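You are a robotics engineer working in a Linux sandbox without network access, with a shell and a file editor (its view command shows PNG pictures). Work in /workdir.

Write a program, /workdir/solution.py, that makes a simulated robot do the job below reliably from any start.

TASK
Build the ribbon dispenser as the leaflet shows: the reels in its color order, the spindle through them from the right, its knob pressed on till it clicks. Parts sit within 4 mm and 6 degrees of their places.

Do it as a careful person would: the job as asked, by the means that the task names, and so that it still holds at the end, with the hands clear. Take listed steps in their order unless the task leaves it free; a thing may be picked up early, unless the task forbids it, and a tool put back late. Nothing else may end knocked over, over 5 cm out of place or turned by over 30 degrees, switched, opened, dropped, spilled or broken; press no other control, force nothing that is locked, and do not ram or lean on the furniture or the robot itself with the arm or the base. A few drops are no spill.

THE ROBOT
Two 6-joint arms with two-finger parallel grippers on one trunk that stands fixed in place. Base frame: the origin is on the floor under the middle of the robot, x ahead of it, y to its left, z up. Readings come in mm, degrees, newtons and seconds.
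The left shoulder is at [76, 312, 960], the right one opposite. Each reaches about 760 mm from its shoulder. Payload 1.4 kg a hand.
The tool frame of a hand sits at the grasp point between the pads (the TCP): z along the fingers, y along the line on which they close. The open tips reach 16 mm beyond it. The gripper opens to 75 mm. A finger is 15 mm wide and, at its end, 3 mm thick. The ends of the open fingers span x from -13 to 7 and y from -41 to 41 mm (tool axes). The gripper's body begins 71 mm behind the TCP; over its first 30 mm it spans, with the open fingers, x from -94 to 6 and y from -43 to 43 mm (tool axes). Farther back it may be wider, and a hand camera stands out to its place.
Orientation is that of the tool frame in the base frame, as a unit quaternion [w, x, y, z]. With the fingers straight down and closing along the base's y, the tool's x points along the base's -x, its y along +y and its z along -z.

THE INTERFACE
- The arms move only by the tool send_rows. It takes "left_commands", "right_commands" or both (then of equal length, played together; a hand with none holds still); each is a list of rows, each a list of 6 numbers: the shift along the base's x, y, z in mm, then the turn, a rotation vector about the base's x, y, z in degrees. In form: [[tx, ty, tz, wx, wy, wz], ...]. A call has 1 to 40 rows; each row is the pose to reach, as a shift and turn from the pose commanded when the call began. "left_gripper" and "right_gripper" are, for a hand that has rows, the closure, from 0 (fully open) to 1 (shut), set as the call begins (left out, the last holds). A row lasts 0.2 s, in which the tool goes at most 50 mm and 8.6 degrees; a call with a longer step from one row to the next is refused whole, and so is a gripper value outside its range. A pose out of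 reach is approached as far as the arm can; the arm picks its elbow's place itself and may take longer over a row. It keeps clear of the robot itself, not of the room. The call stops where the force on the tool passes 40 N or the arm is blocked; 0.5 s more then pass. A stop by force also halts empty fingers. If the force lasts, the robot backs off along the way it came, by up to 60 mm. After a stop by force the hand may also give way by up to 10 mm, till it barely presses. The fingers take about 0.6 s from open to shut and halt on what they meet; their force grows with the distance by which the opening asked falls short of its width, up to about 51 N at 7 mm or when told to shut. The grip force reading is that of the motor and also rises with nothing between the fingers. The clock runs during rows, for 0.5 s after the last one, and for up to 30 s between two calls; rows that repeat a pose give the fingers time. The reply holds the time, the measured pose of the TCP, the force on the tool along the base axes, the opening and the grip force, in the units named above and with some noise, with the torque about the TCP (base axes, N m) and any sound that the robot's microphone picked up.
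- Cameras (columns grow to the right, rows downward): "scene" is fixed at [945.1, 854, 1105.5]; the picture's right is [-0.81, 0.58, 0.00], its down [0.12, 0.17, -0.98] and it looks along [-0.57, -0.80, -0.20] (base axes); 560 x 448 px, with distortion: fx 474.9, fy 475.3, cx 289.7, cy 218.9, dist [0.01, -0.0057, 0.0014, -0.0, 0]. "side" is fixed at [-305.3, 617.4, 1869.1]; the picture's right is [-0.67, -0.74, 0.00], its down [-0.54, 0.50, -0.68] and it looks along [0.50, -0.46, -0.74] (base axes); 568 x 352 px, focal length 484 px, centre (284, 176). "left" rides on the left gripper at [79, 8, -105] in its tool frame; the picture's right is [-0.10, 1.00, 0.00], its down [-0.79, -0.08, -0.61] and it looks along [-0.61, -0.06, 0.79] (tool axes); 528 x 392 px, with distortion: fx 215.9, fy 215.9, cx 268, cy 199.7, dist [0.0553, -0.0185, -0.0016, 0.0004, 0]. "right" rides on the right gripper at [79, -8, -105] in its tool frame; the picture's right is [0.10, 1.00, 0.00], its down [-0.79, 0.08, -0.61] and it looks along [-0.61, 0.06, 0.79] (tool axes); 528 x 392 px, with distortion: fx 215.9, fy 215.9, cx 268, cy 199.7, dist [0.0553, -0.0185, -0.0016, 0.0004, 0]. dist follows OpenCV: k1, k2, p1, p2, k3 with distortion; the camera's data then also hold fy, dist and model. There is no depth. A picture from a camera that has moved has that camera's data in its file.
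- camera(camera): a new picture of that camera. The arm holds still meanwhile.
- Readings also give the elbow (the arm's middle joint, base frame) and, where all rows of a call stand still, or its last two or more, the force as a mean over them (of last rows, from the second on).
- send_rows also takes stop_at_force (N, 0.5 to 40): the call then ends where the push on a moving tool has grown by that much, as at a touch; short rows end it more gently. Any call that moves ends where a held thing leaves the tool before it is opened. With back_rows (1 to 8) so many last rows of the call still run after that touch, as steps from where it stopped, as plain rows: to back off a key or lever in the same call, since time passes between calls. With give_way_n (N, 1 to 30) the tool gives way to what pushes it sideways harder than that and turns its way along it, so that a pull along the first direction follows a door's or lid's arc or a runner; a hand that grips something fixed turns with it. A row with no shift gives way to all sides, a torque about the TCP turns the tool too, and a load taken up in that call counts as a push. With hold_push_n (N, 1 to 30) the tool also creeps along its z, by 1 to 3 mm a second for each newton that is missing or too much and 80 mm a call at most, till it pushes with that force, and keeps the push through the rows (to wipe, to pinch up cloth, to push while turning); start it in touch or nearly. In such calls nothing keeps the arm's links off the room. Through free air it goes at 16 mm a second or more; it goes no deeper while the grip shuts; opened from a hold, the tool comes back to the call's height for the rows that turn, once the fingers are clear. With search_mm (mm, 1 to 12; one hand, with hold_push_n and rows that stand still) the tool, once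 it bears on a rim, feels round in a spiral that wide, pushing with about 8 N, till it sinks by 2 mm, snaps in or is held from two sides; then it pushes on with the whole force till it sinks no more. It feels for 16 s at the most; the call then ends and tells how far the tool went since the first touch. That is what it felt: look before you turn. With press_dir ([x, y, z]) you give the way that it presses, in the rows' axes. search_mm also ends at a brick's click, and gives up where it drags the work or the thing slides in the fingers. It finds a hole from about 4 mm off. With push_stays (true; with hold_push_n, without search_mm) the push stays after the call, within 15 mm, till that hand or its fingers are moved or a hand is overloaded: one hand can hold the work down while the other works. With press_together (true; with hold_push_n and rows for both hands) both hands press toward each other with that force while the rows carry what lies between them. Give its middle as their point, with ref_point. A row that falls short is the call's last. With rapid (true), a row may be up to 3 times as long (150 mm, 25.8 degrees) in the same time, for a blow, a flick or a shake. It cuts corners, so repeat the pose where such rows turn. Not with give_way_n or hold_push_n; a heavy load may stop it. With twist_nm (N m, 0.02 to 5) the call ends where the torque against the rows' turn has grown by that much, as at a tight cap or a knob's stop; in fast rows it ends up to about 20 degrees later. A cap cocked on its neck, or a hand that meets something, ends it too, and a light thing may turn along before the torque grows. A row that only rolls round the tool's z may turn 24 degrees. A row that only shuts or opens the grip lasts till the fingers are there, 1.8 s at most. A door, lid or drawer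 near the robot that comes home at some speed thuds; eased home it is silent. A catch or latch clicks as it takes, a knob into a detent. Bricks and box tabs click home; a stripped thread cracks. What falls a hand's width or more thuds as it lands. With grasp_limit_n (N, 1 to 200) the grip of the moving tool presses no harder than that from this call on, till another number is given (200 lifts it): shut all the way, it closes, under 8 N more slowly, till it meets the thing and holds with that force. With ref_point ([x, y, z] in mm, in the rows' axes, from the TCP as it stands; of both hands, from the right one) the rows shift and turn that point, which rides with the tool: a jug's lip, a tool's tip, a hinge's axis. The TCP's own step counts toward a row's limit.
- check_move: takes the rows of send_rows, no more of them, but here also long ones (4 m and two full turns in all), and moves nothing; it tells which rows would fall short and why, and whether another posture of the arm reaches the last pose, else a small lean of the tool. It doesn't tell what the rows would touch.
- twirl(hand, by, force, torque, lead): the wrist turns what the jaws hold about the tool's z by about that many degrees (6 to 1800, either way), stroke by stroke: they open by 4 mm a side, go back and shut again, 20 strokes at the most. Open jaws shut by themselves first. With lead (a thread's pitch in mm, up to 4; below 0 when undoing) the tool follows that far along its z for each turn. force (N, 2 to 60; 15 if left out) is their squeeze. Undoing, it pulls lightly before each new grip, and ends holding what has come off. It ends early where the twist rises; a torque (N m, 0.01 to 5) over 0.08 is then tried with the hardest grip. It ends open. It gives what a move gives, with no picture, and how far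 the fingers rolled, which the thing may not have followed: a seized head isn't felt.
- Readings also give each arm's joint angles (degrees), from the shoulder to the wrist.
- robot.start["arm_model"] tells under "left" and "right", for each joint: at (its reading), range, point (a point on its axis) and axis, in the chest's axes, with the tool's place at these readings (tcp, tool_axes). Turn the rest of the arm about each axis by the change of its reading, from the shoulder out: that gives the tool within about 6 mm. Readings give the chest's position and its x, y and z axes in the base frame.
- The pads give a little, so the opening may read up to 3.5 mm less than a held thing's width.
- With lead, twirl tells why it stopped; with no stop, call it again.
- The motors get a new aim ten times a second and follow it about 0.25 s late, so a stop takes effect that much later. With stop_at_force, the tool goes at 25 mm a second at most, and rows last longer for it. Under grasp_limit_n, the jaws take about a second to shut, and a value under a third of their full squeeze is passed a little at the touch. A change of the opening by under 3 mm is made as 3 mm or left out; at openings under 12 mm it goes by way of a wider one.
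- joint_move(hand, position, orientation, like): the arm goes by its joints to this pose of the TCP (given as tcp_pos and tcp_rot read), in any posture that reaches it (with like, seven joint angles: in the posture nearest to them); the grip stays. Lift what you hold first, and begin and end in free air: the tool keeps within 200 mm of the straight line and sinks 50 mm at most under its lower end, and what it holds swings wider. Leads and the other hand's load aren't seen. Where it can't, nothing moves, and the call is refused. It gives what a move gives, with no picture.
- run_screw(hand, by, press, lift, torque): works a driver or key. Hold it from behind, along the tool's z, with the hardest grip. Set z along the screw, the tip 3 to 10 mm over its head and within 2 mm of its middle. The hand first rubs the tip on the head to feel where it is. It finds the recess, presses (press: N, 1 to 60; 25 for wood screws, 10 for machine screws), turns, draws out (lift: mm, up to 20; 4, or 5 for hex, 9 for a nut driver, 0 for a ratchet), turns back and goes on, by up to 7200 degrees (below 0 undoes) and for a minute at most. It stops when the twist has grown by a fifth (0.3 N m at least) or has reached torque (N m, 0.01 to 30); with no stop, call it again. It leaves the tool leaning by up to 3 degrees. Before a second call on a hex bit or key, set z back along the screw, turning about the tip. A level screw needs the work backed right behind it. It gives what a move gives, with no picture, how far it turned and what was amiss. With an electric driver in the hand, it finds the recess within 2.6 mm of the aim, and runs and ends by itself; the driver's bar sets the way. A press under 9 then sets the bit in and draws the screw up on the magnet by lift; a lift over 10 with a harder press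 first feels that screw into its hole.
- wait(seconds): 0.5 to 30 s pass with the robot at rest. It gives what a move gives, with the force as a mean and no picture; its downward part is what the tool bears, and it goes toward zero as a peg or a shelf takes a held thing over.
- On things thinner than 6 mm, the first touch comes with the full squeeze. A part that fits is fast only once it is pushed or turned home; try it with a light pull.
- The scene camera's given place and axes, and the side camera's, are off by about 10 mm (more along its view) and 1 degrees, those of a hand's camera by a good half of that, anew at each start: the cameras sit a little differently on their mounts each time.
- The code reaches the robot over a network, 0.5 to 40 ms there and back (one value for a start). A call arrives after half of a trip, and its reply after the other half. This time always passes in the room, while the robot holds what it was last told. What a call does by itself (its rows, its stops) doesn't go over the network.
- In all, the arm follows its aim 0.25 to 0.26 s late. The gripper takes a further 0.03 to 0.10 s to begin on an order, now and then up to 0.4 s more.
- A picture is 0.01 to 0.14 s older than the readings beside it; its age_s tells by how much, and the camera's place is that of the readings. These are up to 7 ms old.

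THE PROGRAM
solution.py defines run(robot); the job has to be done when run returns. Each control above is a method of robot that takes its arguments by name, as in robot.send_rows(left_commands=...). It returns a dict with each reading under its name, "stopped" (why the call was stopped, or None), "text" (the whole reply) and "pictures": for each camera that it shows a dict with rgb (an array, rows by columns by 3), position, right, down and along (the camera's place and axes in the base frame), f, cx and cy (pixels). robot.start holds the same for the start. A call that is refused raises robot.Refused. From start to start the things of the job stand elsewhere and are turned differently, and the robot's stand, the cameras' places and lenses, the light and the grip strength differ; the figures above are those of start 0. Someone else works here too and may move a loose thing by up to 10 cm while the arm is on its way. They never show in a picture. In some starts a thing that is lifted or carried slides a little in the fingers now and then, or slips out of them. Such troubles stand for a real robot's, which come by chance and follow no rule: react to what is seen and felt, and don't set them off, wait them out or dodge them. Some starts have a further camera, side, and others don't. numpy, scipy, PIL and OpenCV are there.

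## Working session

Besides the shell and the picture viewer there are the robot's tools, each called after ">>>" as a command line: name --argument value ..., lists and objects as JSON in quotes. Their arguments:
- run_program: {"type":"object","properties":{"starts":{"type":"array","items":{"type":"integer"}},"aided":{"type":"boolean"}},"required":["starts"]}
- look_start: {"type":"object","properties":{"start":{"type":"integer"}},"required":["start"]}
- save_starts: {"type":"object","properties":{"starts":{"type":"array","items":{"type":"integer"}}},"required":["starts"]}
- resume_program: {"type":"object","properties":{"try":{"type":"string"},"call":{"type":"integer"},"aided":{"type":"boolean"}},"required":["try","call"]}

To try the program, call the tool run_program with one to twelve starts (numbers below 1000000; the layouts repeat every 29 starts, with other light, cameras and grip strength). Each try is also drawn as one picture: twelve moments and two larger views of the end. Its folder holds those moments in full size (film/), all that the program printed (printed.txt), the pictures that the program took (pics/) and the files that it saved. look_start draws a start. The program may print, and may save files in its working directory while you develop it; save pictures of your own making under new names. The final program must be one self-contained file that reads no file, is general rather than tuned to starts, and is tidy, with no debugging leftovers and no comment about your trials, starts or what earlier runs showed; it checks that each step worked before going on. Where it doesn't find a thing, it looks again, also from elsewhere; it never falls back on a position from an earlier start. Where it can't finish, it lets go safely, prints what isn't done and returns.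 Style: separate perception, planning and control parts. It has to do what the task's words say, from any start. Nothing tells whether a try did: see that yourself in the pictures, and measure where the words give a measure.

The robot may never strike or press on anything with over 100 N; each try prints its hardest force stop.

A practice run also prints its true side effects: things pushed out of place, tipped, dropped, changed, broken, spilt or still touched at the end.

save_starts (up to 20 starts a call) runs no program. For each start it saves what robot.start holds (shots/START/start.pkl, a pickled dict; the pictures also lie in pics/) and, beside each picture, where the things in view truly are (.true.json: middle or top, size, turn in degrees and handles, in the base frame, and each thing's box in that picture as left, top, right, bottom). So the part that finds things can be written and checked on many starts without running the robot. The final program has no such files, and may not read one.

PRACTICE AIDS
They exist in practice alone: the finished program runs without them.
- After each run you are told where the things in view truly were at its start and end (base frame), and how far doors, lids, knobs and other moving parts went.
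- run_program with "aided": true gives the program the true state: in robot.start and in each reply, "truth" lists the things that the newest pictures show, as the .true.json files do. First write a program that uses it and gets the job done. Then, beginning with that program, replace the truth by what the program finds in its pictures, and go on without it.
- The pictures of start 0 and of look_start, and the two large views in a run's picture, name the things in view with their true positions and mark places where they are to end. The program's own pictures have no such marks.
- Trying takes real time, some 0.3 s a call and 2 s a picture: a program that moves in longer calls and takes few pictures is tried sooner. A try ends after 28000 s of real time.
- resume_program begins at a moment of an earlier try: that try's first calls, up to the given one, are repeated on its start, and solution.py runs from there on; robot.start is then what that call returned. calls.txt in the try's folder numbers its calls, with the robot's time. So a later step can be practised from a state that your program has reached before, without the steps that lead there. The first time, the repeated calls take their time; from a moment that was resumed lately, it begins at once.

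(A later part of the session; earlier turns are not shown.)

```bash
cd /workdir; cat src/a_geometry.py src/b_kinematics.py src/c_shapes.py src/c_tkit.py
```

```text
import itertools
from collections import namedtuple

import cv2
import numpy as np
from scipy.ndimage import gaussian_filter
from scipy.spatial import ConvexHull
from scipy.spatial.transform import Rotation

# ======================================================================================
# Geometry: poses are 4 x 4 matrices or stacks of them, lengths are mm and angles degrees.
# ======================================================================================

EX, EY, EZ = np.eye(3)


def unit(v):
    v = np.asarray(v, float)
    return v / np.maximum(np.linalg.norm(v, axis=-1, keepdims=True), 1e-12)


def norm(v):
    return np.linalg.norm(v, axis=-1)


def rot(vector):
    """Rotation matrices of rotation vectors."""
    vector = np.asarray(vector, float)
    return Rotation.from_rotvec(np.radians(vector).reshape(-1, 3)).as_matrix().reshape(vector.shape + (3,))


def rotvec(T):
    return np.degrees(Rotation.from_matrix(T[..., :3, :3].reshape(-1, 3, 3)).as_rotvec()).reshape(T.shape[:-2] + (3,))


def pose(p=(0, 0, 0), R=np.eye(3)):
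    p = np.asarray(p, float)
    T = np.zeros(np.broadcast_shapes(p.shape[:-1], R.shape[:-2]) + (4, 4))
    T[..., :3, :3], T[..., :3, 3], T[..., 3, 3] = R, p, 1
    return T


def turn(axis, angle):
    """Poses turned about a unit axis through the origin."""
    K, angle = np.cross(np.eye(3), axis), np.radians(angle)
    return pose(R=np.eye(3) + np.multiply.outer(np.sin(angle), K) + np.multiply.outer(1 - np.cos(angle), K @ K))


def origin(T):
    return T[..., :3, 3]


def inverse(T):
    R = np.swapaxes(T[..., :3, :3], -1, -2)
    return pose(-(R @ T[..., :3, 3:])[..., 0], R)


def apply(T, points):
    """Points carried by one pose, or by each of a stack."""
    moved = np.asarray(points, float) @ np.swapaxes(T[..., :3, :3], -1, -2)
    return moved + (origin(T) if T.ndim == 2 else origin(T)[..., None, :])


def shifted(T, shift):
    return pose(origin(T) + shift, T[..., :3, :3])


def nudged(T, step):
    """The pose shifted by the step's first half and turned about its own origin by the second."""
    step = np.asarray(step, float)
    return pose(origin(T) + step[..., :3], rot(step[..., 3:]) @ T[..., :3, :3])


def difference(A, B):
    """The step that takes pose B to pose A."""
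    return np.concatenate([origin(A) - origin(B), rotvec(A[..., :3, :3] @ np.swapaxes(B[..., :3, :3], -1, -2))], -1)


def angle_between(a, b):
    return np.degrees(np.arccos(np.clip((unit(a) * unit(b)).sum(-1), -1, 1)))


def turn_onto(a, b):
    """The smallest rotation that takes direction a to direction b."""
    axis = np.cross(unit(a), unit(b))
    if norm(axis) < 1e-9:
        axis = np.cross(a, EX if abs(unit(a)[0]) < 0.9 else EY)
    return rot(unit(axis) * angle_between(a, b))


def frame(z, y):
    """Axes with the given z and a y as near as possible to the given one."""
    x = unit(np.cross(y, z))
    z = np.broadcast_to(unit(z), x.shape)
    return np.stack([x, np.cross(z, x), z], -1)


def twist(point, axis, at):
    """How a pose whose origin is at a place shifts and turns for one degree about an axis through a point."""
    return np.concatenate([np.radians(np.cross(axis, at - point)), axis + 0 * at], -1)


# ======================================================================================
# The arms' nominal kinematics, in the robot's base frame. side is 1 for left, -1 for right.
# ======================================================================================

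SIDES = {"left": 1, "right": -1}
JOINT_RANGE = np.array([[-148, -88, 2, -88, 2, -118], [173, 118, 175, 88, 178, 118]], float)
UPPER_ARM, FOREARM, WRIST = 264.0, np.array([245.0, 0, 60]), 74.0
WRIST_TO_TOOL = pose([-44, 0, -166.3], np.diag([-1.0, 1, -1]))
LINK_MASSES = ((1.4, (0, 0, 132)), (1.0, (122, 0, 50)), (0.45, (0, 0, -55)), (0.4, (0, 0, -10)), (0.7, (-5, 0, -70)))


def joint_axes(side):
    return np.array([-side * EZ, EY, EY, EY, side * EX, side * EZ])


def chain(side, q):
    """The frames of the six joints and, last, of the tool."""
    offsets = ((60, 300 * side, 960), (20, 0, 0), (0, 0, UPPER_ARM), FOREARM, (0, 0, -WRIST), (0, 0, 0))
    angles = np.asarray(q, float) - [0, 0, 90, 90, 90, 0]
    frames = [np.eye(4)]
    for k, axis in enumerate(joint_axes(side)):
        frames.append(frames[-1] @ shifted(turn(axis, angles[..., k]), offsets[k]))
    return np.stack(frames[1:] + [frames[-1] @ WRIST_TO_TOOL], -3)


def joint_lines(side, frames):
    """A point on each joint's axis, and its direction."""
    return origin(frames[..., :6, :, :]), (frames[..., :6, :3, :3] @ joint_axes(side)[:, :, None])[..., 0]


def joints_for(side, tool):
    """The joint angles for tool poses, and by how many degrees they stay within the arm's range and reach."""
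    wrist = tool @ inverse(WRIST_TO_TOOL)
    place = origin(wrist) - [60, 300 * side, 960]
    swing = np.degrees(np.arctan2(place[..., 1], place[..., 0]))
    R = turn(EZ, -swing) @ wrist
    pitch = np.arctan2(R[..., 0, 2], R[..., 2, 2])
    lean = -np.degrees(np.arcsin(np.clip(R[..., 1, 2], -1, 1)))
    R = turn(EX, -lean) @ turn(EY, -np.degrees(pitch)) @ R
    roll = np.degrees(np.arctan2(R[..., 1, 0], R[..., 0, 0]))
    out, up = norm(place[..., :2]) - 20 + WRIST * np.sin(pitch), place[..., 2] + WRIST * np.cos(pitch)
    forearm = norm(FOREARM)
    cosine = (out ** 2 + up ** 2 - UPPER_ARM ** 2 - forearm ** 2) / (2 * UPPER_ARM * forearm)
    bend = np.arccos(np.clip(cosine, -1, 1))
    shoulder = np.degrees(np.arctan2(out, up) - np.arctan2(forearm * np.sin(bend), UPPER_ARM + forearm * np.cos(bend)))
    elbow = np.degrees(bend + np.arctan2(FOREARM[2], FOREARM[0]))
    q = np.stack([-side * swing, shoulder, elbow, np.degrees(pitch) + 180 - shoulder - elbow, 90 + side * lean, side * roll], -1)
    return q, joint_room(q) - 100 * np.maximum(abs(cosine) - 1, 0)


def joint_room(q):
    """Degrees to the nearest end of a joint's range; a nearly straight elbow counts as one."""
    return np.minimum(np.minimum(q - JOINT_RANGE[0], JOINT_RANGE[1] - q).min(-1), (q[..., 2] - 26) / 2)


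def weight_torques(side, q):
    """What the arm's own weight puts on each joint, in N m."""
    frames = chain(side, q)
    points, axes = joint_lines(side, frames)
    torques = np.zeros(np.shape(q))
    for link, (mass, middle) in enumerate(LINK_MASSES, 1):
        lever = apply(frames[..., link, :, :], [middle]) - points
        torques += (np.cross(lever, [0, 0, -9.81e-3 * mass]) * axes).sum(-1) * (np.arange(6) <= link)
    return torques


def read_joints(name, reply):
    """The joint angles of a reply, sharpened by its reading of the tool's pose."""
    q = np.delete(np.array(reply[name + "_joint angles"], float), 2)
    frames = chain(SIDES[name], q)
    read = pose(reply[name + "_tcp_pos"], Rotation.from_quat(np.roll(reply[name + "_tcp_rot"], -1)).as_matrix())
    weights = np.repeat([10.0, 20.0], 3)
    J = twist(*joint_lines(SIDES[name], frames), origin(frames[6])).T * weights[:, None]
    return q + np.linalg.solve(J.T @ J + 625 * np.eye(6), J.T @ (weights * difference(read, frames[6])))


# ======================================================================================
# Shapes: things are unions of convex pieces. They serve for seeing and for keeping clear.
# ======================================================================================

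COLOURS = ("mat", "grey", "dull", "wood", "brown", "red", "yellow", "blue", "pink", "green")


def box(x, y, z):
    return np.array([(a, b, c) for a in x for b in y for c in z], float)


def circle(radius, z, count=32):
    a = np.arange(count) * 2 * np.pi / count
    return np.c_[radius * np.cos(a), radius * np.sin(a), np.full(count, float(z))]


def lathe(*rings, count=32):
    """The corners of a piece that is round about z, from pairs of radius and z."""
    return np.vstack([circle(radius, z, count) for radius, z in rings])


def rectangle(x, y, z):
    return box(x, y, [z])[[0, 1, 3, 2]]


def along(start, end, step):
    count = max(1, int(round(norm(end - start) / step)))
    return start + np.outer((np.arange(count) + 0.5) / count, end - start)


class Shape:
    """pieces: (corners, colour) of convex solids. marks: (closed line, outward normal) of holes and rings on their faces.

    paint gives the colours of points of the skin where a piece has more than one.
    """

    EDGE_STEP = 2.5

    def __init__(self, pieces, marks=(), skin_step=6.0, paint=None):
        self.planes, self.bounds, lines, skin = [], [], [], []
        for corners, colour in pieces:
            hull = ConvexHull(corners)
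            self.planes.append(np.unique(np.round(hull.equations, 4), axis=0))
            self.bounds.append(np.array([corners.min(0), corners.max(0)]))
            lines += [line + (-1 if paint else COLOURS.index(colour),) for line in self._edges(hull)]
            skin += [(point, normal, colour) for point, normal in self._skin(hull, skin_step)]
        for line, normal in marks:
            lines += [(a, b, normal, normal, False, -1) for a, b in zip(line, np.roll(line, -1, 0))]
        self.pieces = [corners for corners, _ in pieces]
        self.corners = np.vstack(self.pieces)
        self.low, self.high = self.corners.min(0), self.corners.max(0)
        self.middle = (self.low + self.high) / 2
        self.radius = norm(self.corners - self.middle).max()
        samples = [(p, unit(b - a), min(norm(b - a), self.EDGE_STEP), *rest) for a, b, *rest in lines for p in along(a, b, self.EDGE_STEP)]
        self.edge, self.tangent, self.length, self.left, self.right, self.smooth, self.edge_colour = map(np.array, zip(*samples))
        points, normals, colours = map(np.array, zip(*skin))
        outer = self.distance(points + 0.3 * normals) > 0
        self.skin, self.normal, self.colour = points[outer], normals[outer], colours[outer]
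        self.colour = np.array([COLOURS.index(colour) for colour in (paint(self.skin) if paint else self.colour)])
        cloud = np.vstack([self.corners, self.edge[~self.smooth], self.skin])
        self.cloud = cloud[np.unique(np.round(cloud / skin_step), axis=0, return_index=True)[1]]

    @staticmethod
    def _edges(hull):
        normals = hull.equations[:, :3]
        for face, neighbours in enumerate(hull.neighbors):
            for k, other in enumerate(neighbours):
                bend = angle_between(normals[face], normals[other])
                if other > face and bend > 0.5:
                    yield *hull.points[np.delete(hull.simplices[face], k)], normals[face], normals[other], bend < 31

    @staticmethod
    def _skin(hull, step):
        random = np.random.default_rng(0)
        a, b, c = np.moveaxis(hull.points[hull.simplices], 1, 0)
        area = np.cumsum(norm(np.cross(b - a, c - a))) / 2
        faces = np.searchsorted(area, np.arange(0, area[-1], step ** 2))
        share = random.dirichlet([1, 1, 1], len(faces))
        return zip(np.einsum("nk,nkd->nd", share, hull.points[hull.simplices[faces]]), hull.equations[faces, :3])

    def distance(self, points, far=40.0):
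        """A lower bound of each point's distance from the shape, up to far; below zero inside it."""
        flat = points.reshape(-1, 3)
        result = np.full(len(flat), far)
        near = np.flatnonzero(np.maximum(self.low - flat, flat - self.high).max(1) < far)
        for planes, (low, high) in zip(self.planes, self.bounds):
            outside = np.maximum(low - flat[near], flat[near] - high)
            gap = np.where(outside.max(1) > 0, norm(np.maximum(outside, 0)), -far)
            closer = gap < result[near]
            rows = near[closer]
            gap = np.maximum(gap[closer], (flat[rows] @ planes[:, :3].T + planes[:, 3]).max(1))
            result[rows] = np.minimum(result[rows], gap)
        return result.reshape(points.shape[:-1])

    def hides(self, eye, points, margin):
        """Which points lie in or behind the shape, grown by a margin, as seen from the eye."""
        hidden = np.zeros(len(points), bool)
        sight = points - eye
        middle = self.middle - eye
        nearest = np.clip(sight @ middle / (sight ** 2).sum(1), 0, 1)
        rows = np.flatnonzero(norm(sight * nearest[:, None] - middle) < self.radius + 2 * abs(margin))
        for planes in self.planes if len(rows) else ():
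            rate = sight[rows] @ planes[:, :3].T
            cut = (margin - planes[:, :3] @ eye - planes[:, 3]) / np.where(abs(rate) < 1e-9, 1e-9, rate)
            enter, leave = np.where(rate < -1e-9, cut, 0).max(1), np.where(rate < -1e-9, 1, cut).min(1)
            hidden[rows] |= np.maximum(enter, 0) < np.minimum(leave, 1)
        return hidden

    def outline(self, eye):
        """Which of the edge points show as lines from the eye."""
        sight = unit(eye - self.edge)
        left, right = (sight * self.left).sum(1), (sight * self.right).sum(1)
        shown = np.flatnonzero(np.where(self.smooth, left * right < 0, np.maximum(left, right) > 0.03))
        return shown[~self.hides(eye, self.edge[shown], -0.25)]


def mirrored(corners):
    return corners * [1, -1, 1]


def finger_section(z, back, front, thickness):
    return box([back, front], [0, thickness], [z])


FINGER_SECTIONS = [finger_section(*s) for s in ((16, -4, 6, 3), (-10, -28, 6.5, 7), (-38, -54, 7, 18), (-55, -90, 7.5, 25), (-68, -90, 7.5, 25))]
FINGER_PIECES = [np.vstack(FINGER_SECTIONS[k:k + 2]) for k in range(4)]
FINGERS = {1: Shape([(piece, "grey") for piece in FINGER_PIECES], skin_step=8),
           -1: Shape([(mirrored(piece), "grey") for piece in FINGER_PIECES], skin_step=8)}
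PALM = Shape([(box([-94, 8], [-45, 45], [-92, -62]), "grey"), (lathe((36, -92), (36, -150), count=12) - 44 * EX, "grey")], skin_step=16)
CAMERA_HOUSING = Shape([(box([-10, 70], [-14, 14], [-125, -95]), "grey"), (box([62, 104], [-28, 28], [-135, -90]), "grey")], skin_step=14)
WRIST_LINK = Shape([(apply(turn(EX, 90), lathe((32, -36), (32, 36), count=8)), "grey"),
                    (box([-36, 36], [-32, 32], [-104, -30]), "grey")], skin_step=24)
FOREARM_LINK = Shape([(np.vstack([box([0], [-35, 35], [-30, 85]), box([245], [-30, 30], [32, 88])]), "grey")], skin_step=30)


def hand_shapes(tool, opening, camera=True):
    fingers = [(FINGERS[s], tool @ pose(np.multiply.outer(opening, s * EY / 2))) for s in (1, -1)]
    return fingers + [(PALM, tool)] + [(CAMERA_HOUSING, tool)] * camera
# ======================================================================================
# The kit, as the leaflet shows it. Round parts have z along their axis; the others have
# the axes that they end up with. Seats are given in the frame of the dispenser's base.
# ======================================================================================

SLOT_Y, PLATE_TOP, AXLE_HEIGHT, RAIL_HEIGHT, POCKET_PITCH = 82.0, 21.5, 53.5, 99.5, 28.0
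HEAD_Y, KNOB_Y = -99.0, 99.0
REELS_FROM_LEFT = ("red", "yellow", "blue", "pink", "green")
ACROSS = turn(EX, -90)


def reel_shape(colour):
    def paint(points):
        radius = norm(points[:, :2])
        return np.where((abs(points[:, 2]) < 9.4) | (abs(radius - 19) < 5), colour, "grey")

    rings = [(circle(radius, 11 * s), s * EZ) for s in (1, -1) for radius in (8, 14, 24)]
    flanges = [(lathe((28, 9.5 * s), (28, 11 * s), count=48), "grey") for s in (1, -1)]
    return Shape([(lathe((26.8, -9.5), (26.8, 9.5), count=48), colour)] + flanges, rings, paint=paint)


BASE = Shape([(box([-40, 40], [-105, 105], [0, PLATE_TOP]), "wood"), (box([-32, 32], [-71.5, 71.5], [PLATE_TOP, 41.5]), "wood")],
             [(rectangle([-15.5, 15.5], [y - 6, y + 6], PLATE_TOP), EZ) for y in (SLOT_Y, -SLOT_Y)], skin_step=10)
POST = Shape([(np.vstack([box([-25.5, 25.5], [-6, 6], [-32, 22.5]), box([-17, 17], [-6, 6], [40])]), "wood"),
              (box([-15, 15], [-5.5, 5.5], [-48, -32]), "wood"), (lathe((4, 40), (4, 48), (2.5, 52), count=16), "wood")],
             [(apply(ACROSS, circle(4.5, 6, 16)), EY), (apply(ACROSS, circle(5, -6, 16)), -EY)])
RAIL = Shape([(box([-15, 15], [-100, 100], [-6, 6]), "wood")],
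             [(circle(4.5, 6 * s, 16) + y * EY, s * EZ) for s in (1, -1) for y in (SLOT_Y, -SLOT_Y)])
KNOB = Shape([(lathe((12, -10), (12, 8), (10, 10)), "brown")], skin_step=4)
SPINDLE = Shape([(lathe((10, -10), (12, -8), (12, 10)), "brown"), (lathe((4, 10), (4, 193), (2.5, 198.5), count=16), "grey")], skin_step=4)


def blocks(corners, places, colour="wood"):
    return Shape([(corners + [x, y, 0], colour) for x, y in places], skin_step=20)


# What is fixed to the board: the holders of the posts, and the rests of the spindle and of the rail.
FIXTURES = [blocks(box([-22, 22], [-12, 12], [0, 15.5]), [(90, 200), (90, 280)]),
            blocks(box([-13, 13], [-6, 6], [0, 14]), [(-105.5, 40), (-105.5, -60)]),
            blocks(box([-22, 22], [-5, 5], [0, 8]), [(110, -240), (110, -340)])]
SPINDLE_ON_RESTS = shifted(ACROSS, [-105.5, -99.3, 16])
TABLE_TOP = -9.0

# The room in which the leaflet stands, leaning back behind the mat.
LEAFLET = Shape([(np.vstack([box([198, 420], [-275, 275], [TABLE_TOP]), box([290, 420], [-275, 275], [270])]), "grey")], skin_step=200)

# A grasp is a pose of the tool in the part's frame. final tells whether it is fit for seating the part.
Grasp = namedtuple("Grasp", "tool width final cost")


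def pinches(centres, closing, first, angles, depths, width, final):
    """Grasps that close along one axis and come from several angles round it.

    centres are pairs of a point and its cost; depths are pairs of how far the fingertips pass that point and its cost.
    """
    grasps = []
    for (centre, far), angle, (depth, shallow), sign in itertools.product(centres, angles, depths, (1, -1)):
        axes = frame(apply(turn(closing, angle), first), sign * closing)
        grasps.append(Grasp(pose(centre - axes @ [0, 0, 16 - depth], axes), width, final, far + shallow))
    return grasps


class Kind:
    """What one sort of part is like.

    symmetries: its turns that change nothing. rests: the poses in which it lies or stands on a level top.
    way_in: the direction, in the base's frame, in which it goes home; mouths: how far short of home it can be caught on a rim;
    tips: its points that have to find their way; aim: by how many mm and degrees they may miss.
    """

    def __init__(self, shape, colour, symmetries, rests, grasps=(), squeeze=200, way_in=-EZ, mouths=(0,), lead=25, tips=(), aim=None):
        self.shape, self.colour, self.symmetries, self.squeeze = shape, COLOURS.index(colour), symmetries, squeeze
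        self.rests = np.array([shifted(T, -EZ * apply(T, shape.corners)[:, 2].min()) for T in rests])
        self.grasps, self.way_in, self.mouths, self.entry, self.lead = list(grasps), way_in, mouths, mouths[0], lead
        self.tips, self.aim = np.array(tips, float), aim
        self.round = len(symmetries) > 4

    def nearest(self, T, other):
        """Of the poses that look like T, the one turned least from the other."""
        if self.round:
            axes = np.array([T[:3, :3] @ flip[:3, 2] for flip in self.symmetries])
            axis = axes[np.argmax(axes @ other[:3, 2])]
            return pose(origin(T), turn_onto(other[:3, 2], axis) @ other[:3, :3])
        alike = T @ self.symmetries
        return alike[np.argmin(norm(difference(alike, other)[:, 3:]))]


UPRIGHT, ROUND = np.eye(4), turn(EZ, np.arange(0, 360, 15.0))
FULL_CIRCLE = np.arange(-180, 180, 15.0)

BASE_KIND = Kind(BASE, "wood", turn(EZ, np.array([0, 180.0])), [UPRIGHT])
POST_KIND = Kind(
    POST, "wood", UPRIGHT[None], [UPRIGHT, turn(EX, 90), turn(EX, -90)],
    pinches([(18 * EZ, 0)], EY, -EZ, np.arange(-90, 91, 10), [(18, 0)], 12, True)
    + pinches([(5 * EZ, 0.5)], EX, -EZ, FULL_CIRCLE, [(12, 0), (2.5, 1)], 52, False),
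    mouths=(16,), tips=[(-13, 0, -48), (13, 0, -48)], aim=((0.45, 0.4, 3.5), (2.5, 2.5, 3)))
REEL_KINDS = {colour: Kind(
    reel_shape(colour), colour, np.concatenate([ROUND, ROUND @ turn(EX, 180)]), [UPRIGHT, turn(EX, 90)],
    pinches([(0 * EZ, 0.3)], EY, -EZ, (0, 15, 30, 45, 55, 90), [(7, 0)], 56, False)
    + pinches([(21 * EX, 0)], EZ, -EX, [0], [(6, 0)], 22, True)[:1],
    squeeze=22, mouths=(19,), lead=45, tips=[(0, 0, 0)], aim=((1.5, 0.7, 3.5), (1.5, 20, 1.5))) for colour in REELS_FROM_LEFT}
SPINDLE_KIND = Kind(
    SPINDLE, "brown", ROUND, [turn(EX, 92.4)],
    pinches([(-2 * EZ, 0)], EY, EZ, np.arange(0, 121, 15), [(8, 0)], 24, True),
    way_in=EY, mouths=(187.5, 23.5), lead=18, tips=[(0, 0, 198.5)], aim=((0.9, 3.5, 0.9), (0.8, 20, 0.8)))
KNOB_KIND = Kind(
    KNOB, "brown", ROUND, [UPRIGHT, turn(EX, 90), turn(EX, 180)],
    pinches([(0 * EZ, 0)], EY, -EZ, np.arange(0, 181, 15), [(6, 0), (3, 0.6)], 24, True)
    + pinches([(0 * EZ, 0.5)], EZ, EX, [0], [(7, 0)], 20, False),
    way_in=-EY, mouths=(11,), lead=20, tips=[(0, 0, -10)], aim=((0.6, 3.5, 0.6), (2.5, 20, 2.5)))
RAIL_KIND = Kind(
    RAIL, "wood", turn(EZ, np.array([0, 180.0])), [UPRIGHT],
    pinches([(y * EY, (y / 70) ** 2) for y in (0, 30, 60, 85)], EX, -EZ, np.arange(-80, 81, 10), [(4, 0), (1.5, 0.5)], 30, True)
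    + pinches([(y * EY, 1 + (y / 70) ** 2) for y in (0, 45)], EZ, EX, FULL_CIRCLE, [(4, 0)], 12, False),
    mouths=(12,), tips=[(0, SLOT_Y, -6), (0, -SLOT_Y, -6)], aim=((0.9, 0.8, 3.5), (1.2, 2.5, 20)))


class Part:
    """A part of the kit: its seat, where it is over the board if that is known, and which arm holds it how."""

    def __init__(self, name, kind, seat=None):
        self.name, self.kind, self.shape, self.seat = name, kind, kind.shape, seat
        self.lies, self.seated, self.doubtful = None, False, False
        self.holder = self.in_hand = self.grasp = None

    @property
    def pose(self):
        return self.holder.tool() @ self.in_hand if self.holder else self.lies


class Kit:
    """The base, and the other parts in the leaflet's order."""

    def __init__(self):
        self.base = Part("base", BASE_KIND)
        self.posts = [Part(f"{name} post", POST_KIND, pose([0, SIDES[name] * SLOT_Y, AXLE_HEIGHT])) for name in ("right", "left")]
        self.reels = [Part(f"{colour} reel", REEL_KINDS[colour], shifted(ACROSS, [0, (2 - k) * POCKET_PITCH, AXLE_HEIGHT]))
                      for k, colour in enumerate(REELS_FROM_LEFT)]
        self.spindle = Part("spindle", SPINDLE_KIND, shifted(ACROSS, [0, HEAD_Y, AXLE_HEIGHT]))
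        self.knob = Part("knob", KNOB_KIND, shifted(ACROSS, [0, KNOB_Y, AXLE_HEIGHT]))
        self.rail = Part("top rail", RAIL_KIND, pose(RAIL_HEIGHT * EZ))
        self.parts = self.posts + self.reels + [self.spindle, self.knob, self.rail]

    def home(self, part):
        return self.base.lies @ part.seat

    def put(self, part, T):
        """Notes where a part lies. What is seated in the base goes with it."""
        if part is self.base and part.lies is not None:
            for other in self.parts:
                if other.seated:
                    other.lies = T @ inverse(part.lies) @ other.lies
        part.lies = T

    def things(self, *without):
        """The shapes and poses of all that is known to be there, but for some parts."""
        parts = [part for part in [self.base] + self.parts if part not in without and part.pose is not None]
        return [(part.shape, part.pose) for part in parts] + [(shape, np.eye(4)) for shape in FIXTURES]
```

```bash
cd /workdir; cat src/d_picture.py src/e_fitting.py src/f_calibration.py
```

```text
# ======================================================================================
# Perception: pictures, and where their camera stands over the board
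#
# The board frame has its origin in the middle of the cutting mat's face, x away from the
# robot, y to its left and z up. The mat's grid gives each picture's true pose in it.
# ======================================================================================

GRID = 20.0
GRID_HALF = np.array([140.0, 400.0])
BOLD_LINE = (2, 0)
MAT_HALF = np.array([154.0, 414.0])
SQUARES = np.arange(-15, 16)

# Logarithms of red and of blue over green, less those of the mat, which takes out the light's and the camera's cast.
HUES = (("mat", 0, 0), ("grey", 0.39, 0.11), ("wood", 0.6, -0.24), ("wood", 0.78, -0.48), ("brown", 0.61, -0.04),
        ("red", 1.3, 0.15), ("red", 1.05, 0.03), ("yellow", 0.55, -0.8), ("yellow", 0.45, -0.62), ("blue", -0.03, 0.56),
        ("pink", 0.72, 0.3), ("green", -0.16, -0.25), ("green", -0.33, -0.34))
USUAL_MAT = (76, 109, 90)

# How well a thing of one colour (row) explains a pixel of another (column).
AFFINITY = 2 * np.eye(len(COLOURS)) - 1
AFFINITY[:, COLOURS.index("dull")] = 0
for _thing, _pixel, _value in (("wood", "brown", 0.6), ("brown", "wood", 0.3), ("brown", "dull", 0.3), ("grey", "dull", 0.5)):
    AFFINITY[COLOURS.index(_thing), COLOURS.index(_pixel)] = _value


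class Picture:
    """An image with its lens, the pose that the robot reads for it and its pose over the board."""

    def __init__(self, data):
        self.rgb = np.asarray(data["rgb"])
        self.height, self.width = self.rgb.shape[:2]
        u, _, v = np.linalg.svd(np.array([data["right"], data["down"], data["along"]], float).T)
        self.read_pose = pose(data["position"], u @ v)
        self.K = np.array([[data["f"], 0, data["cx"]], [0, data.get("fy", data["f"]), data["cy"]], [0, 0, 1]], float)
        self.dist = np.array(data.get("dist", np.zeros(5)), float)
        self.pose = None
        self.located, self.spread = False, None
        self.hands = []
        self.smooth = cv2.GaussianBlur(self.rgb.astype(np.float32), (0, 0), 0.6)
        smooth = np.log(cv2.GaussianBlur(self.rgb.astype(np.float32), (0, 0), 1.2) + 4)
        over_red, over_blue = smooth[..., 1] - smooth[..., 0], smooth[..., 1] - smooth[..., 2]
        self.mat = (over_red > 0.17) & (over_blue > -0.1) & (over_blue < 0.2 + 0.3 * over_red)
        smooth = np.log(cv2.GaussianBlur(self.rgb.astype(np.float32), (0, 0), 0.8) + 6)
        smooth -= np.median(smooth[self.mat], 0) if self.mat.sum() > 5000 else np.log(USUAL_MAT)
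        red, blue, light = smooth[..., 0] - smooth[..., 1], smooth[..., 2] - smooth[..., 1], smooth.mean(2)
        nearest = np.argmin([(red - r) ** 2 + (blue - b) ** 2 + (name == "brown") * (light > 0.25) for name, r, b in HUES], 0)
        self.colours = np.array([COLOURS.index(name) for name, _, _ in HUES], np.uint8)[nearest]
        dull = (self.colours == COLOURS.index("grey")) & (light < 0.1) | (self.colours == COLOURS.index("mat")) & (light < -0.9)
        self.colours[dull] = COLOURS.index("dull")

    def pixels(self, points):
        """Where points given in the camera's own frame fall in the image."""
        z = np.maximum(points[..., 2], 1e-3)
        x, y = points[..., 0] / z, points[..., 1] / z
        k1, k2, p1, p2, k3 = self.dist
        r = np.minimum(x * x + y * y, 3.0)
        gain = 1 + r * (k1 + r * (k2 + r * k3))
        u = x * gain + 2 * p1 * x * y + p2 * (r + 2 * x * x)
        v = y * gain + p1 * (r + 2 * y * y) + 2 * p2 * x * y
        return np.stack([self.K[0, 0] * u + self.K[0, 2], self.K[1, 1] * v + self.K[1, 2]], -1)

    def project(self, points):
        return self.pixels(apply(inverse(self.pose), points))

    def rays(self, uv):
        """Unit rays through pixels, in the camera's own frame."""
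        uv = np.asarray(uv, float)
        if uv.size == 0:
            return np.zeros((0, 3))
        flat = cv2.undistortPointsIter(uv.reshape(-1, 1, 2), self.K, self.dist, None, None, (3, 12, 1e-6))
        return unit(np.concatenate([flat.reshape(uv.shape), np.ones(uv.shape[:-1] + (1,))], -1))

    def on_plane(self, uv, z=0.0):
        d = self.rays(uv) @ self.pose[:3, :3].T
        return self.pose[:3, 3] + d * ((z - self.pose[2, 3]) / np.minimum(d[..., 2], -1e-3))[..., None]

    def inside(self, uv, margin=2):
        u, v = uv[..., 0], uv[..., 1]
        return (u >= margin) & (u <= self.width - 1 - margin) & (v >= margin) & (v <= self.height - 1 - margin)

    def lookup(self, image, uv):
        u = np.clip(np.rint(uv[..., 0]), 0, self.width - 1).astype(int)
        return image[np.clip(np.rint(uv[..., 1]), 0, self.height - 1).astype(int), u]

    def covered(self, things):
        """Which pixels show one of these things, or nearly so."""
        mask = np.zeros((self.height, self.width), np.uint8)
        for shape, T in things:
            for corners in shape.pieces:
                local = apply(inverse(self.pose) @ T, corners)
                local = local[(local[:, 2] > 10) & (norm(local[:, :2]) < 3 * local[:, 2])]
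                if len(local) > 2:
                    cv2.fillConvexPoly(mask, cv2.convexHull(np.rint(self.pixels(local)).astype(np.int32)), 1)
        return cv2.dilate(mask, np.ones((3, 3), np.uint8)) > 0

    def sample(self, image, uv):
        """Bilinear samples of an image at a 2-D array of pixels."""
        uv = np.clip(uv, -1e4, 1e4).astype(np.float32)
        return cv2.remap(image, uv[..., 0], uv[..., 1], cv2.INTER_LINEAR, borderMode=cv2.BORDER_REPLICATE)


class GridLines:
    """The points of a picture that lie on the mat's grid lines, and the camera pose that explains them."""

    def __init__(self, picture):
        self.picture = picture
        mask = cv2.erode(picture.mat.astype(np.uint8), np.ones((5, 5), np.uint8)) > 0
        mask[:3] = mask[-3:] = mask[:, :3] = mask[:, -3:] = False
        grey = np.log(picture.rgb.astype(np.float32).mean(2) + 12)
        gx, gy, xx, yy, xy = (gaussian_filter(grey, 1.0, order=o) for o in ((0, 1), (1, 0), (0, 2), (2, 0), (1, 1)))
        bend = (xx + yy) / 2 - np.hypot((xx - yy) / 2, xy)
        across = 0.5 * np.arctan2(-2 * gaussian_filter(xy, 1.2), -gaussian_filter(xx - yy, 1.2))
        nx, ny = np.cos(across), np.sin(across)
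        offset = -(gx * nx + gy * ny) / np.minimum(bend, -1e-6)
        noise = self._noise(gaussian_filter(grey, 3.0), abs(xy), mask)
        keep = mask & (bend < -3 * noise) & (abs(offset * nx) <= 0.55) & (abs(offset * ny) <= 0.55)
        _, labels, stats, _ = cv2.connectedComponentsWithStats(keep.astype(np.uint8))
        keep &= stats[labels, cv2.CC_STAT_AREA] >= 4
        v, u = np.nonzero(keep)
        uv, normal = np.c_[u + (offset * nx)[keep], v + (offset * ny)[keep]], np.c_[nx[keep], ny[keep]]
        self.strength, self.certainty = -bend[keep], np.clip(-bend[keep] / noise[keep] - 2.5, 0.5, 3)
        self.ray = picture.rays(uv)
        self.beside = picture.rays(uv + normal)
        self.plane = unit(np.cross(self.ray, picture.rays(uv + normal[:, ::-1] * [-1, 1])))

    @staticmethod
    def _noise(light, grain, mask):
        """The grain at each pixel, which is stronger in the shade."""
        if mask.sum() < 500:
            return np.ones_like(light)
        order = np.argsort(light[mask])
        bands = np.split(order, (len(order) * np.array([0.08, 0.2, 0.4, 0.7])).astype(int))
        return 1.48 * np.interp(light, *([np.median(image[mask][band]) for band in bands] for image in (light, grain)))

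    def _sorted(self, T, every=1):
        """Points sharp enough to use: index, the coordinate that their line fixes, and mm per pixel."""
        R = T[:3, :3]
        d, e, m = self.ray[::every] @ R.T, self.beside[::every] @ R.T, abs(self.plane[::every] @ R.T)
        axis = (m[:, 0] < m[:, 1]).astype(int)
        rows = np.arange(len(d))
        step = e[rows, axis] / np.minimum(e[:, 2], -1e-3) - d[rows, axis] / np.minimum(d[:, 2], -1e-3)
        coarse = np.maximum(abs(step) * T[2, 3], 0.05)
        use = (d[:, 2] < -0.15) & (m[rows, 1 - axis] < 0.3) & (coarse < 3.5)
        return rows[use] * every, axis[use], coarse[use]

    def refine(self, T, tolerances, every=1):
        """Pulls the pose onto the nearest lines. Gives it with the number and share of points that fit and its spread."""
        index, axis, coarse = self._sorted(T, every)
        if len(index) < 60:
            return T, 0, 0.0, np.full(6, 99.0)
        rows = np.arange(len(index))
        for tolerance in tolerances:
            d = self.ray[index] @ T[:3, :3].T
            reach = d * (T[2, 3] / -np.minimum(d[:, 2], -0.05))[:, None]
            place = (T[:3, 3] + reach)[rows, axis]
            miss = (place - GRID * np.round(place / GRID)) / coarse
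            slope = np.eye(3)[axis]
            slope[:, 2] = -d[rows, axis] / np.minimum(d[:, 2], -0.05)
            J = np.c_[slope, np.radians(np.cross(reach, slope))] / coarse[:, None]
            weight = 1 / (1 + (miss / tolerance) ** 2) ** 2
            H = J.T @ (J * weight[:, None]) + np.eye(6) * 0.01
            T = nudged(T, -np.linalg.solve(H, J.T @ (weight * miss)))
        fits = abs(miss) < 0.8
        return T, int(fits.sum()) * every, np.average(fits, weights=self.certainty[index]), 0.35 * np.sqrt(np.diag(np.linalg.inv(H)))

    def lock(self, T, lean):
        """Searches leans and heights round the pose for the one under which the lines come out evenly spaced."""
        index, axis, coarse = self._sorted(T)
        if len(index) < 150:
            return []
        near = np.argsort(coarse)[:max(150, int(0.6 * len(index)))]
        near = near[::max(1, len(near) // 500)]
        index, axis = index[near], axis[near]
        rows = np.arange(len(index))
        heights = T[2, 3] + np.arange(-8 * lean, 8 * lean, 1.5)
        found = []
        for a in np.arange(-lean, lean + 0.1, 1.5):
            for b in np.arange(-lean, lean + 0.1, 1.5):
                R = rot([a, b, 0]) @ T[:3, :3]
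                m = self.plane[index] @ R.T
                R = rot(-EZ * np.degrees(np.angle(np.sum(np.exp(4j * np.arctan2(m[:, 1], m[:, 0]))))) / 4) @ R
                d = self.ray[index] @ R.T
                waves = np.exp(2j * np.pi / GRID * heights[:, None] * (d[rows, axis] / -np.minimum(d[:, 2], -0.05)))
                sums = np.stack([waves[:, axis == k].sum(1) for k in (0, 1)], 1)
                best = np.argmax(abs(sums).sum(1))
                xy = -np.angle(sums[best]) * GRID / (2 * np.pi)
                xy += GRID * np.round((T[:2, 3] - xy) / GRID)
                found.append((abs(sums[best]).sum(), pose([*xy, heights[best]], R)))
        found.sort(key=lambda f: -f[0])
        return [f[1] for f in found[:6]]

    def square_costs(self, T):
        """How ill the mat's rim and bold lines fit if a pose that fits the grid is shifted by SQUARES along x or y."""
        picture = self.picture
        index, axis, coarse = self._sorted(T)
        d = self.ray[index] @ T[:3, :3].T
        place = (T[:3, 3] + d * (T[2, 3] / -d[:, 2])[:, None])[:, :2]
        v, u = np.mgrid[2:picture.height:4, 2:picture.width:4].reshape(2, -1)
        d = picture.rays(np.c_[u, v]) @ T[:3, :3].T
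        steep = d[:, 2] < -0.28
        floor = (T[:3, 3] + d[steep] * (T[2, 3] / -d[steep, 2:]))[:, :2]
        green = floor[cv2.erode(picture.mat.astype(np.uint8), np.ones((5, 5), np.uint8))[v, u][steep] > 0]
        costs = []
        for k in (0, 1):
            mine = (axis == k) & (coarse < 2.2)
            line = np.round(place[mine, k] / GRID).astype(int)
            strength = np.log(self.strength[index][mine])
            strength = strength - (np.median(strength) if len(strength) else 0)
            bold = [strength[line % 5 == r].sum() / ((line % 5 == r).sum() + 30) for r in range(5)]
            costs.append([150 * np.mean(abs(green[:, k] + s * GRID) > MAT_HALF[k] + 2)
                          + 150 * np.mean(abs(place[:, k] + s * GRID) > GRID_HALF[k] + 3)
                          - 15 * bold[(BOLD_LINE[k] - s) % 5] for s in SQUARES])
        return np.array(costs)


def on_nearest_square(T, guess):
    """Of the poses whole squares from T, which fit the grid as well, the one nearest the guess."""
    return shifted(T, GRID * np.round((origin(guess) - origin(T)) / GRID) * [1, 1, 0])


def locate(picture, guess, lean=3.0):
    """Sets the picture's pose over the board from the grid, or to the guess where it shows too little of that."""
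    lines = GridLines(picture)
    tight = (1.0, 0.7, 0.6, 0.5, 0.5)
    T, count, share, spread = lines.refine(guess, (4, 3, 2, 1.5, 1.2) + tight)
    if share < 0.7:
        tries = [lines.refine(start, (2, 2, 1.5, 1.2) + tight, every=3) for start in lines.lock(guess, lean)]
        tries = [found for found in tries if found[0][2, 3] > 0.6 * guess[2, 3]]
        if tries:
            T, count, share, spread = lines.refine(max(tries, key=lambda t: t[2])[0], tight)
    away = difference(T, guess)
    picture.located = count >= 250 and share >= 0.6 and max(spread[:3]) < 0.8 and abs(away[2]) < 5 * lean and norm(away[3:]) < 1.8 * lean
    picture.pose = on_nearest_square(T, guess) if picture.located else guess
    picture.spread, picture.grid_fit = spread, (count, share)
    return lines
def in_sight(picture, points, others):
    """Which points of the board frame the picture shows, with the hands and other things in the way."""
    local = apply(inverse(picture.pose), points)
    shown = (local[:, 2] > 20) & (norm(local[:, :2]) < 1.7 * local[:, 2]) & picture.inside(picture.pixels(local), 4)
    for shape, T in list(others) + picture.hands:
        if shown.any():
            back = inverse(T)
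            shown[shown] = ~shape.hides(apply(back, origin(picture.pose)), apply(back, points[shown]), 1.5)
    return shown


class EdgeSearch:
    """The lines that a shape should show in a picture, and the picture's edges found across each of them."""

    STEP = 0.5

    def __init__(self, picture, shape, T, others, reach):
        rows = shape.outline(apply(inverse(T), origin(picture.pose)))
        rows = rows[in_sight(picture, apply(T, shape.edge[rows]), others)]
        points = apply(T, shape.edge[rows])
        self.uv = picture.project(points)
        gradient = np.stack([picture.project(points + 0.1 * axis) - self.uv for axis in np.eye(3)], -1) * 10
        tangent = (gradient @ (shape.tangent[rows] @ T[:3, :3].T)[:, :, None])[..., 0]
        self.weight = np.minimum(norm(tangent) * shape.length[rows] / 3, 1)
        tangent = unit(tangent)
        self.across = tangent[:, ::-1] * [1, -1]
        slope = (self.across[:, None] @ gradient)[:, 0]
        self.jacobian = np.c_[slope, np.radians(np.cross(points - origin(T), slope))]
        steps = np.arange(-reach - 1.5, reach + 1.6, self.STEP)
        self.offset = self.strength = np.zeros((0, len(steps) - 4))
        if len(rows):
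            left, right = shape.left[rows] @ T[:3, :3].T, shape.right[rows] @ T[:3, :3].T
            sight = origin(picture.pose) - points
            inward = -np.sign((slope * (left + right)).sum(1)) * ((sight * left).sum(1) * (sight * right).sum(1) < 0)
            self._find_edges(picture, steps, tangent, shape.edge_colour[rows], inward)

    def _find_edges(self, picture, steps, tangent, colour, inward):
        """Bare steel shows by its hue, not by its glints; an edge with a foreign colour on its inner side counts for little."""
        line = self.uv[:, None] + steps[:, None] * self.across[:, None]
        profile = sum(picture.sample(picture.smooth, line + k * tangent[:, None]) for k in (-1.2, 0, 1.2)) / 3
        steel = colour == COLOURS.index("grey")
        profile[steel] *= (150 / (profile[steel].mean(2, keepdims=True) + 10)) ** 0.85
        inner = picture.lookup(picture.colours, line[:, 2:-2] + 1.5 * (inward[:, None] * self.across)[:, None])
        foreign = (AFFINITY[colour[:, None], inner] < 0) & ((colour >= 0) & (inward != 0))[:, None]
        change = norm(profile[:, 2:] - profile[:, :-2])
        before, at, after = change[:, :-2], change[:, 1:-1], change[:, 2:]
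        peak = (at > before) & (at >= after)
        self.offset = steps[2:-2] + peak * self.STEP * (after - before) / (2 * np.maximum(2 * at - before - after, 1e-6))
        contrast = at / (norm(profile[:, 2:-2]) + 40)
        self.strength = peak * contrast ** 2 / (contrast ** 2 + np.where(steel, 0.04, 0.08)[:, None] ** 2) * np.where(foreign, 0.15, 1)

    def pull(self, step, blur):
        """For the shape moved by a small step: how surely each line point has an edge near it, and how far off that is."""
        miss = self.offset - (self.jacobian @ step)[:, None]
        vote = self.strength * np.exp(-0.5 * (miss / blur) ** 2)
        total = vote.sum(1)
        return self.weight * total / (total + 0.15), (vote * miss).sum(1) / np.maximum(total, 1e-9)


def stiffness(spread, axes=np.eye(3)):
    """The information matrix of a pose known to these spreads along and about the given axes."""
    both = np.kron(np.eye(2), axes[:3, :3])
    return both @ np.diag(1 / np.square(np.asarray(spread, float))) @ both.T


class Fit:
    """A shape's pose as the edges in some pictures give it, from a start near it and a prior belief."""

    # The points of one edge err alike, so each counts for less than a measurement of its own.
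    TRUST = 0.3

    def __init__(self, shape, start, pictures, others, prior, blurs=(3, 2, 1.2, 0.7)):
        self.pose = start
        for blur in blurs:
            searches = [EdgeSearch(picture, shape, self.pose, others, np.ceil(2 * blur + 1)) for picture in pictures]
            J = np.vstack([search.jacobian for search in searches])
            step, away, trust = np.zeros(6), difference(self.pose, start), self.TRUST / max(blur, 1)
            for _ in range(6):
                weight, miss = np.hstack([search.pull(step, blur) for search in searches])
                information = trust * J.T @ (J * weight[:, None]) + prior
                step += np.linalg.solve(information, trust * J.T @ (weight * miss) - prior @ (away + step))
            self.pose = nudged(self.pose, step)
        self.support = weight.sum() / max(sum(search.weight.sum() for search in searches), 1)
        self.spread = np.sqrt(np.diag(np.linalg.inv(information)))


def nominal_mount(side):
    """A hand camera's pose in its tool frame, as the robot's data sheet has it."""
    return pose([79.4, 7.6 * side, -105], frame([-0.6095, -0.0598 * side, 0.7905], [-0.7868, -0.0772 * side, -0.6124]))


# A picture with the arm's joint readings, and the way that each joint last moved.
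Sight = namedtuple("Sight", "q way picture")


class ArmModel:
    """Where an arm's camera and fingers truly are over the board for its joint readings, learnt from located pictures.

    The unknowns are the robot's stand, the camera's mount, and each joint's offset, sag under weight and play.
    """

    PRIOR = np.array([[300, 300, 60, 1, 1, 3], [5, 5, 8, 0.7, 0.7, 0.7], [2, 2, 2, 4, 2, 2], [0.5] * 6, [0.2] * 6], float)
    NOISE = np.repeat([0.4, 0.1], 3)
    ANY_SQUARE = np.array([1e3, 1e3, 0, 0, 0, 0])

    def __init__(self, side):
        self.side, self.first_stand = side, pose([-490, 40, -749])
        self.values = np.zeros((5, 6))
        self.samples = []
        self.local = (np.zeros(6), np.zeros(6))
        self._derive()

    def _derive(self):
        self.stand = nudged(np.eye(4), self.values[0]) @ self.first_stand
        self.mount = nominal_mount(self.side) @ nudged(np.eye(4), self.values[1])

    def _joint_error(self, q, way):
        return self.values[2] + self.values[3] * weight_torques(self.side, q) + self.values[4] * way

    def _near_error(self, q, way):
        """The joints' error, with what the newest picture left unexplained for postures near its own."""
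        at, rest = self.local
        return self._joint_error(q, way) + rest * np.exp(-((q - at) ** 2).sum(-1, keepdims=True) / 800)

    def frames(self, q, way=0):
        """The true frames of the joints and, last, of the tool."""
        return self.stand @ chain(self.side, q + self._near_error(q, way))

    def camera(self, q, way):
        return self.frames(q, way)[6] @ self.mount

    def joints_for(self, tool, way=0):
        """The readings at which the tool truly has these poses."""
        true = joints_for(self.side, inverse(self.stand) @ tool)[0]
        return true - self._near_error(true - self._joint_error(true, way), way)

    def room(self, tool):
        """By how many degrees the joints stay within their range at these poses, both truly and as they read."""
        true, room = joints_for(self.side, inverse(self.stand) @ tool)
        return np.minimum(room, joint_room(true - self._joint_error(np.array([0, 20, 110, 0, 90, 0.0]), 0)))

    def _jacobian(self, q, way):
        frames = self.stand @ chain(self.side, q + self._joint_error(q, way))
        camera = frames[:, 6] @ self.mount
        at, own = origin(camera)[:, None], np.swapaxes(camera[:, :3, :3], 1, 2)
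        joints = twist(*joint_lines(self.side, frames), at)
        board = np.broadcast_to(np.eye(3), own.shape)
        columns = [np.concatenate([board, 0 * board], -1), twist(0 * at, board, at), np.concatenate([own, 0 * own], -1),
                   twist(at, own, at + 0 * own), joints, joints * weight_torques(self.side, q)[..., None], joints * way[..., None]]
        return camera, np.swapaxes(np.concatenate(columns, 1), 1, 2)

    def _sample(self, sight, doubt=0):
        return sight.q, sight.way, sight.picture.pose, np.hypot(self.NOISE, 3 * sight.picture.spread) + doubt

    def _refit(self):
        q, way, seen, noise = map(np.array, zip(*self.samples))
        prior = 1 / self.PRIOR.ravel()
        for round_ in range(4):
            camera, J = self._jacobian(q, way)
            miss = difference(seen, camera) / noise
            trust = (1 + (miss ** 2).mean(1) / 9 * (round_ > 1)) ** -0.5
            A = np.vstack([(J * (trust[:, None] / noise)[..., None]).reshape(-1, 30), np.diag(prior)])
            b = np.r_[(miss * trust[:, None]).ravel(), -prior * self.values.ravel()]
            self.values = self.values + np.linalg.lstsq(A, b, rcond=None)[0].reshape(5, 6)
            self._derive()

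    def calibrate(self, sights):
        """Learns the arm from its first pictures: from their lean and height, then from their squares, one by one.

        Gives the costs of the whole squares by which the board may still be miscounted.
        """
        grids = {}
        for k, sight in 2 * list(enumerate(sights)):
            if k not in grids:
                lines = locate(sight.picture, self.camera(sight.q, sight.way), 7.5 if len(grids) < 3 else 3.0)
                if sight.picture.located:
                    grids[k] = lines
                    self.samples.append(self._sample(sight, self.ANY_SQUARE))
                    self._refit()
        for row, k in enumerate(grids):
            sights[k].picture.pose = on_nearest_square(sights[k].picture.pose, self.camera(sights[k].q, sights[k].way))
            self.samples[row] = self._sample(sights[k])
            self._refit()
        return sum(np.minimum(lines.square_costs(lines.picture.pose), 60) for lines in grids.values())

    def shift_board(self, shift):
        self.first_stand = shifted(self.first_stand, shift)
        self.samples = [(q, way, shifted(camera, shift), noise) for q, way, camera, noise in self.samples]
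        self._refit()

    def learn(self, sight):
        """Refines the model by a located picture, and makes it agree with that one as far as it is sharp."""
        self.samples = [s for s in self.samples if abs(s[0] - sight.q).max() > 2 or abs(s[1] - sight.way).max() > 0.5]
        self.samples = self.samples[-120:] + [self._sample(sight)]
        self._refit()
        true = joints_for(self.side, inverse(self.stand) @ sight.picture.pose @ inverse(self.mount))[0]
        self.local = (sight.q, true - sight.q - self._joint_error(sight.q, sight.way))


def agree_on_squares(models, costs):
    """The shifts of the two arms' boards that fit the mat's rim and bold lines best and put both on one trunk."""
    apart = np.subtract(*(apply(model.stand, [60, 0, 960]) for model in models))
    shifts = np.zeros((2, 3))
    for axis in (0, 1):
        total = costs[0][axis][:, None] + costs[1][axis] + ((apart[axis] + GRID * (SQUARES[:, None] - SQUARES)) / 10) ** 2
        shifts[:, axis] = GRID * SQUARES[list(np.unravel_index(np.argmin(total), total.shape))]
    return shifts
```

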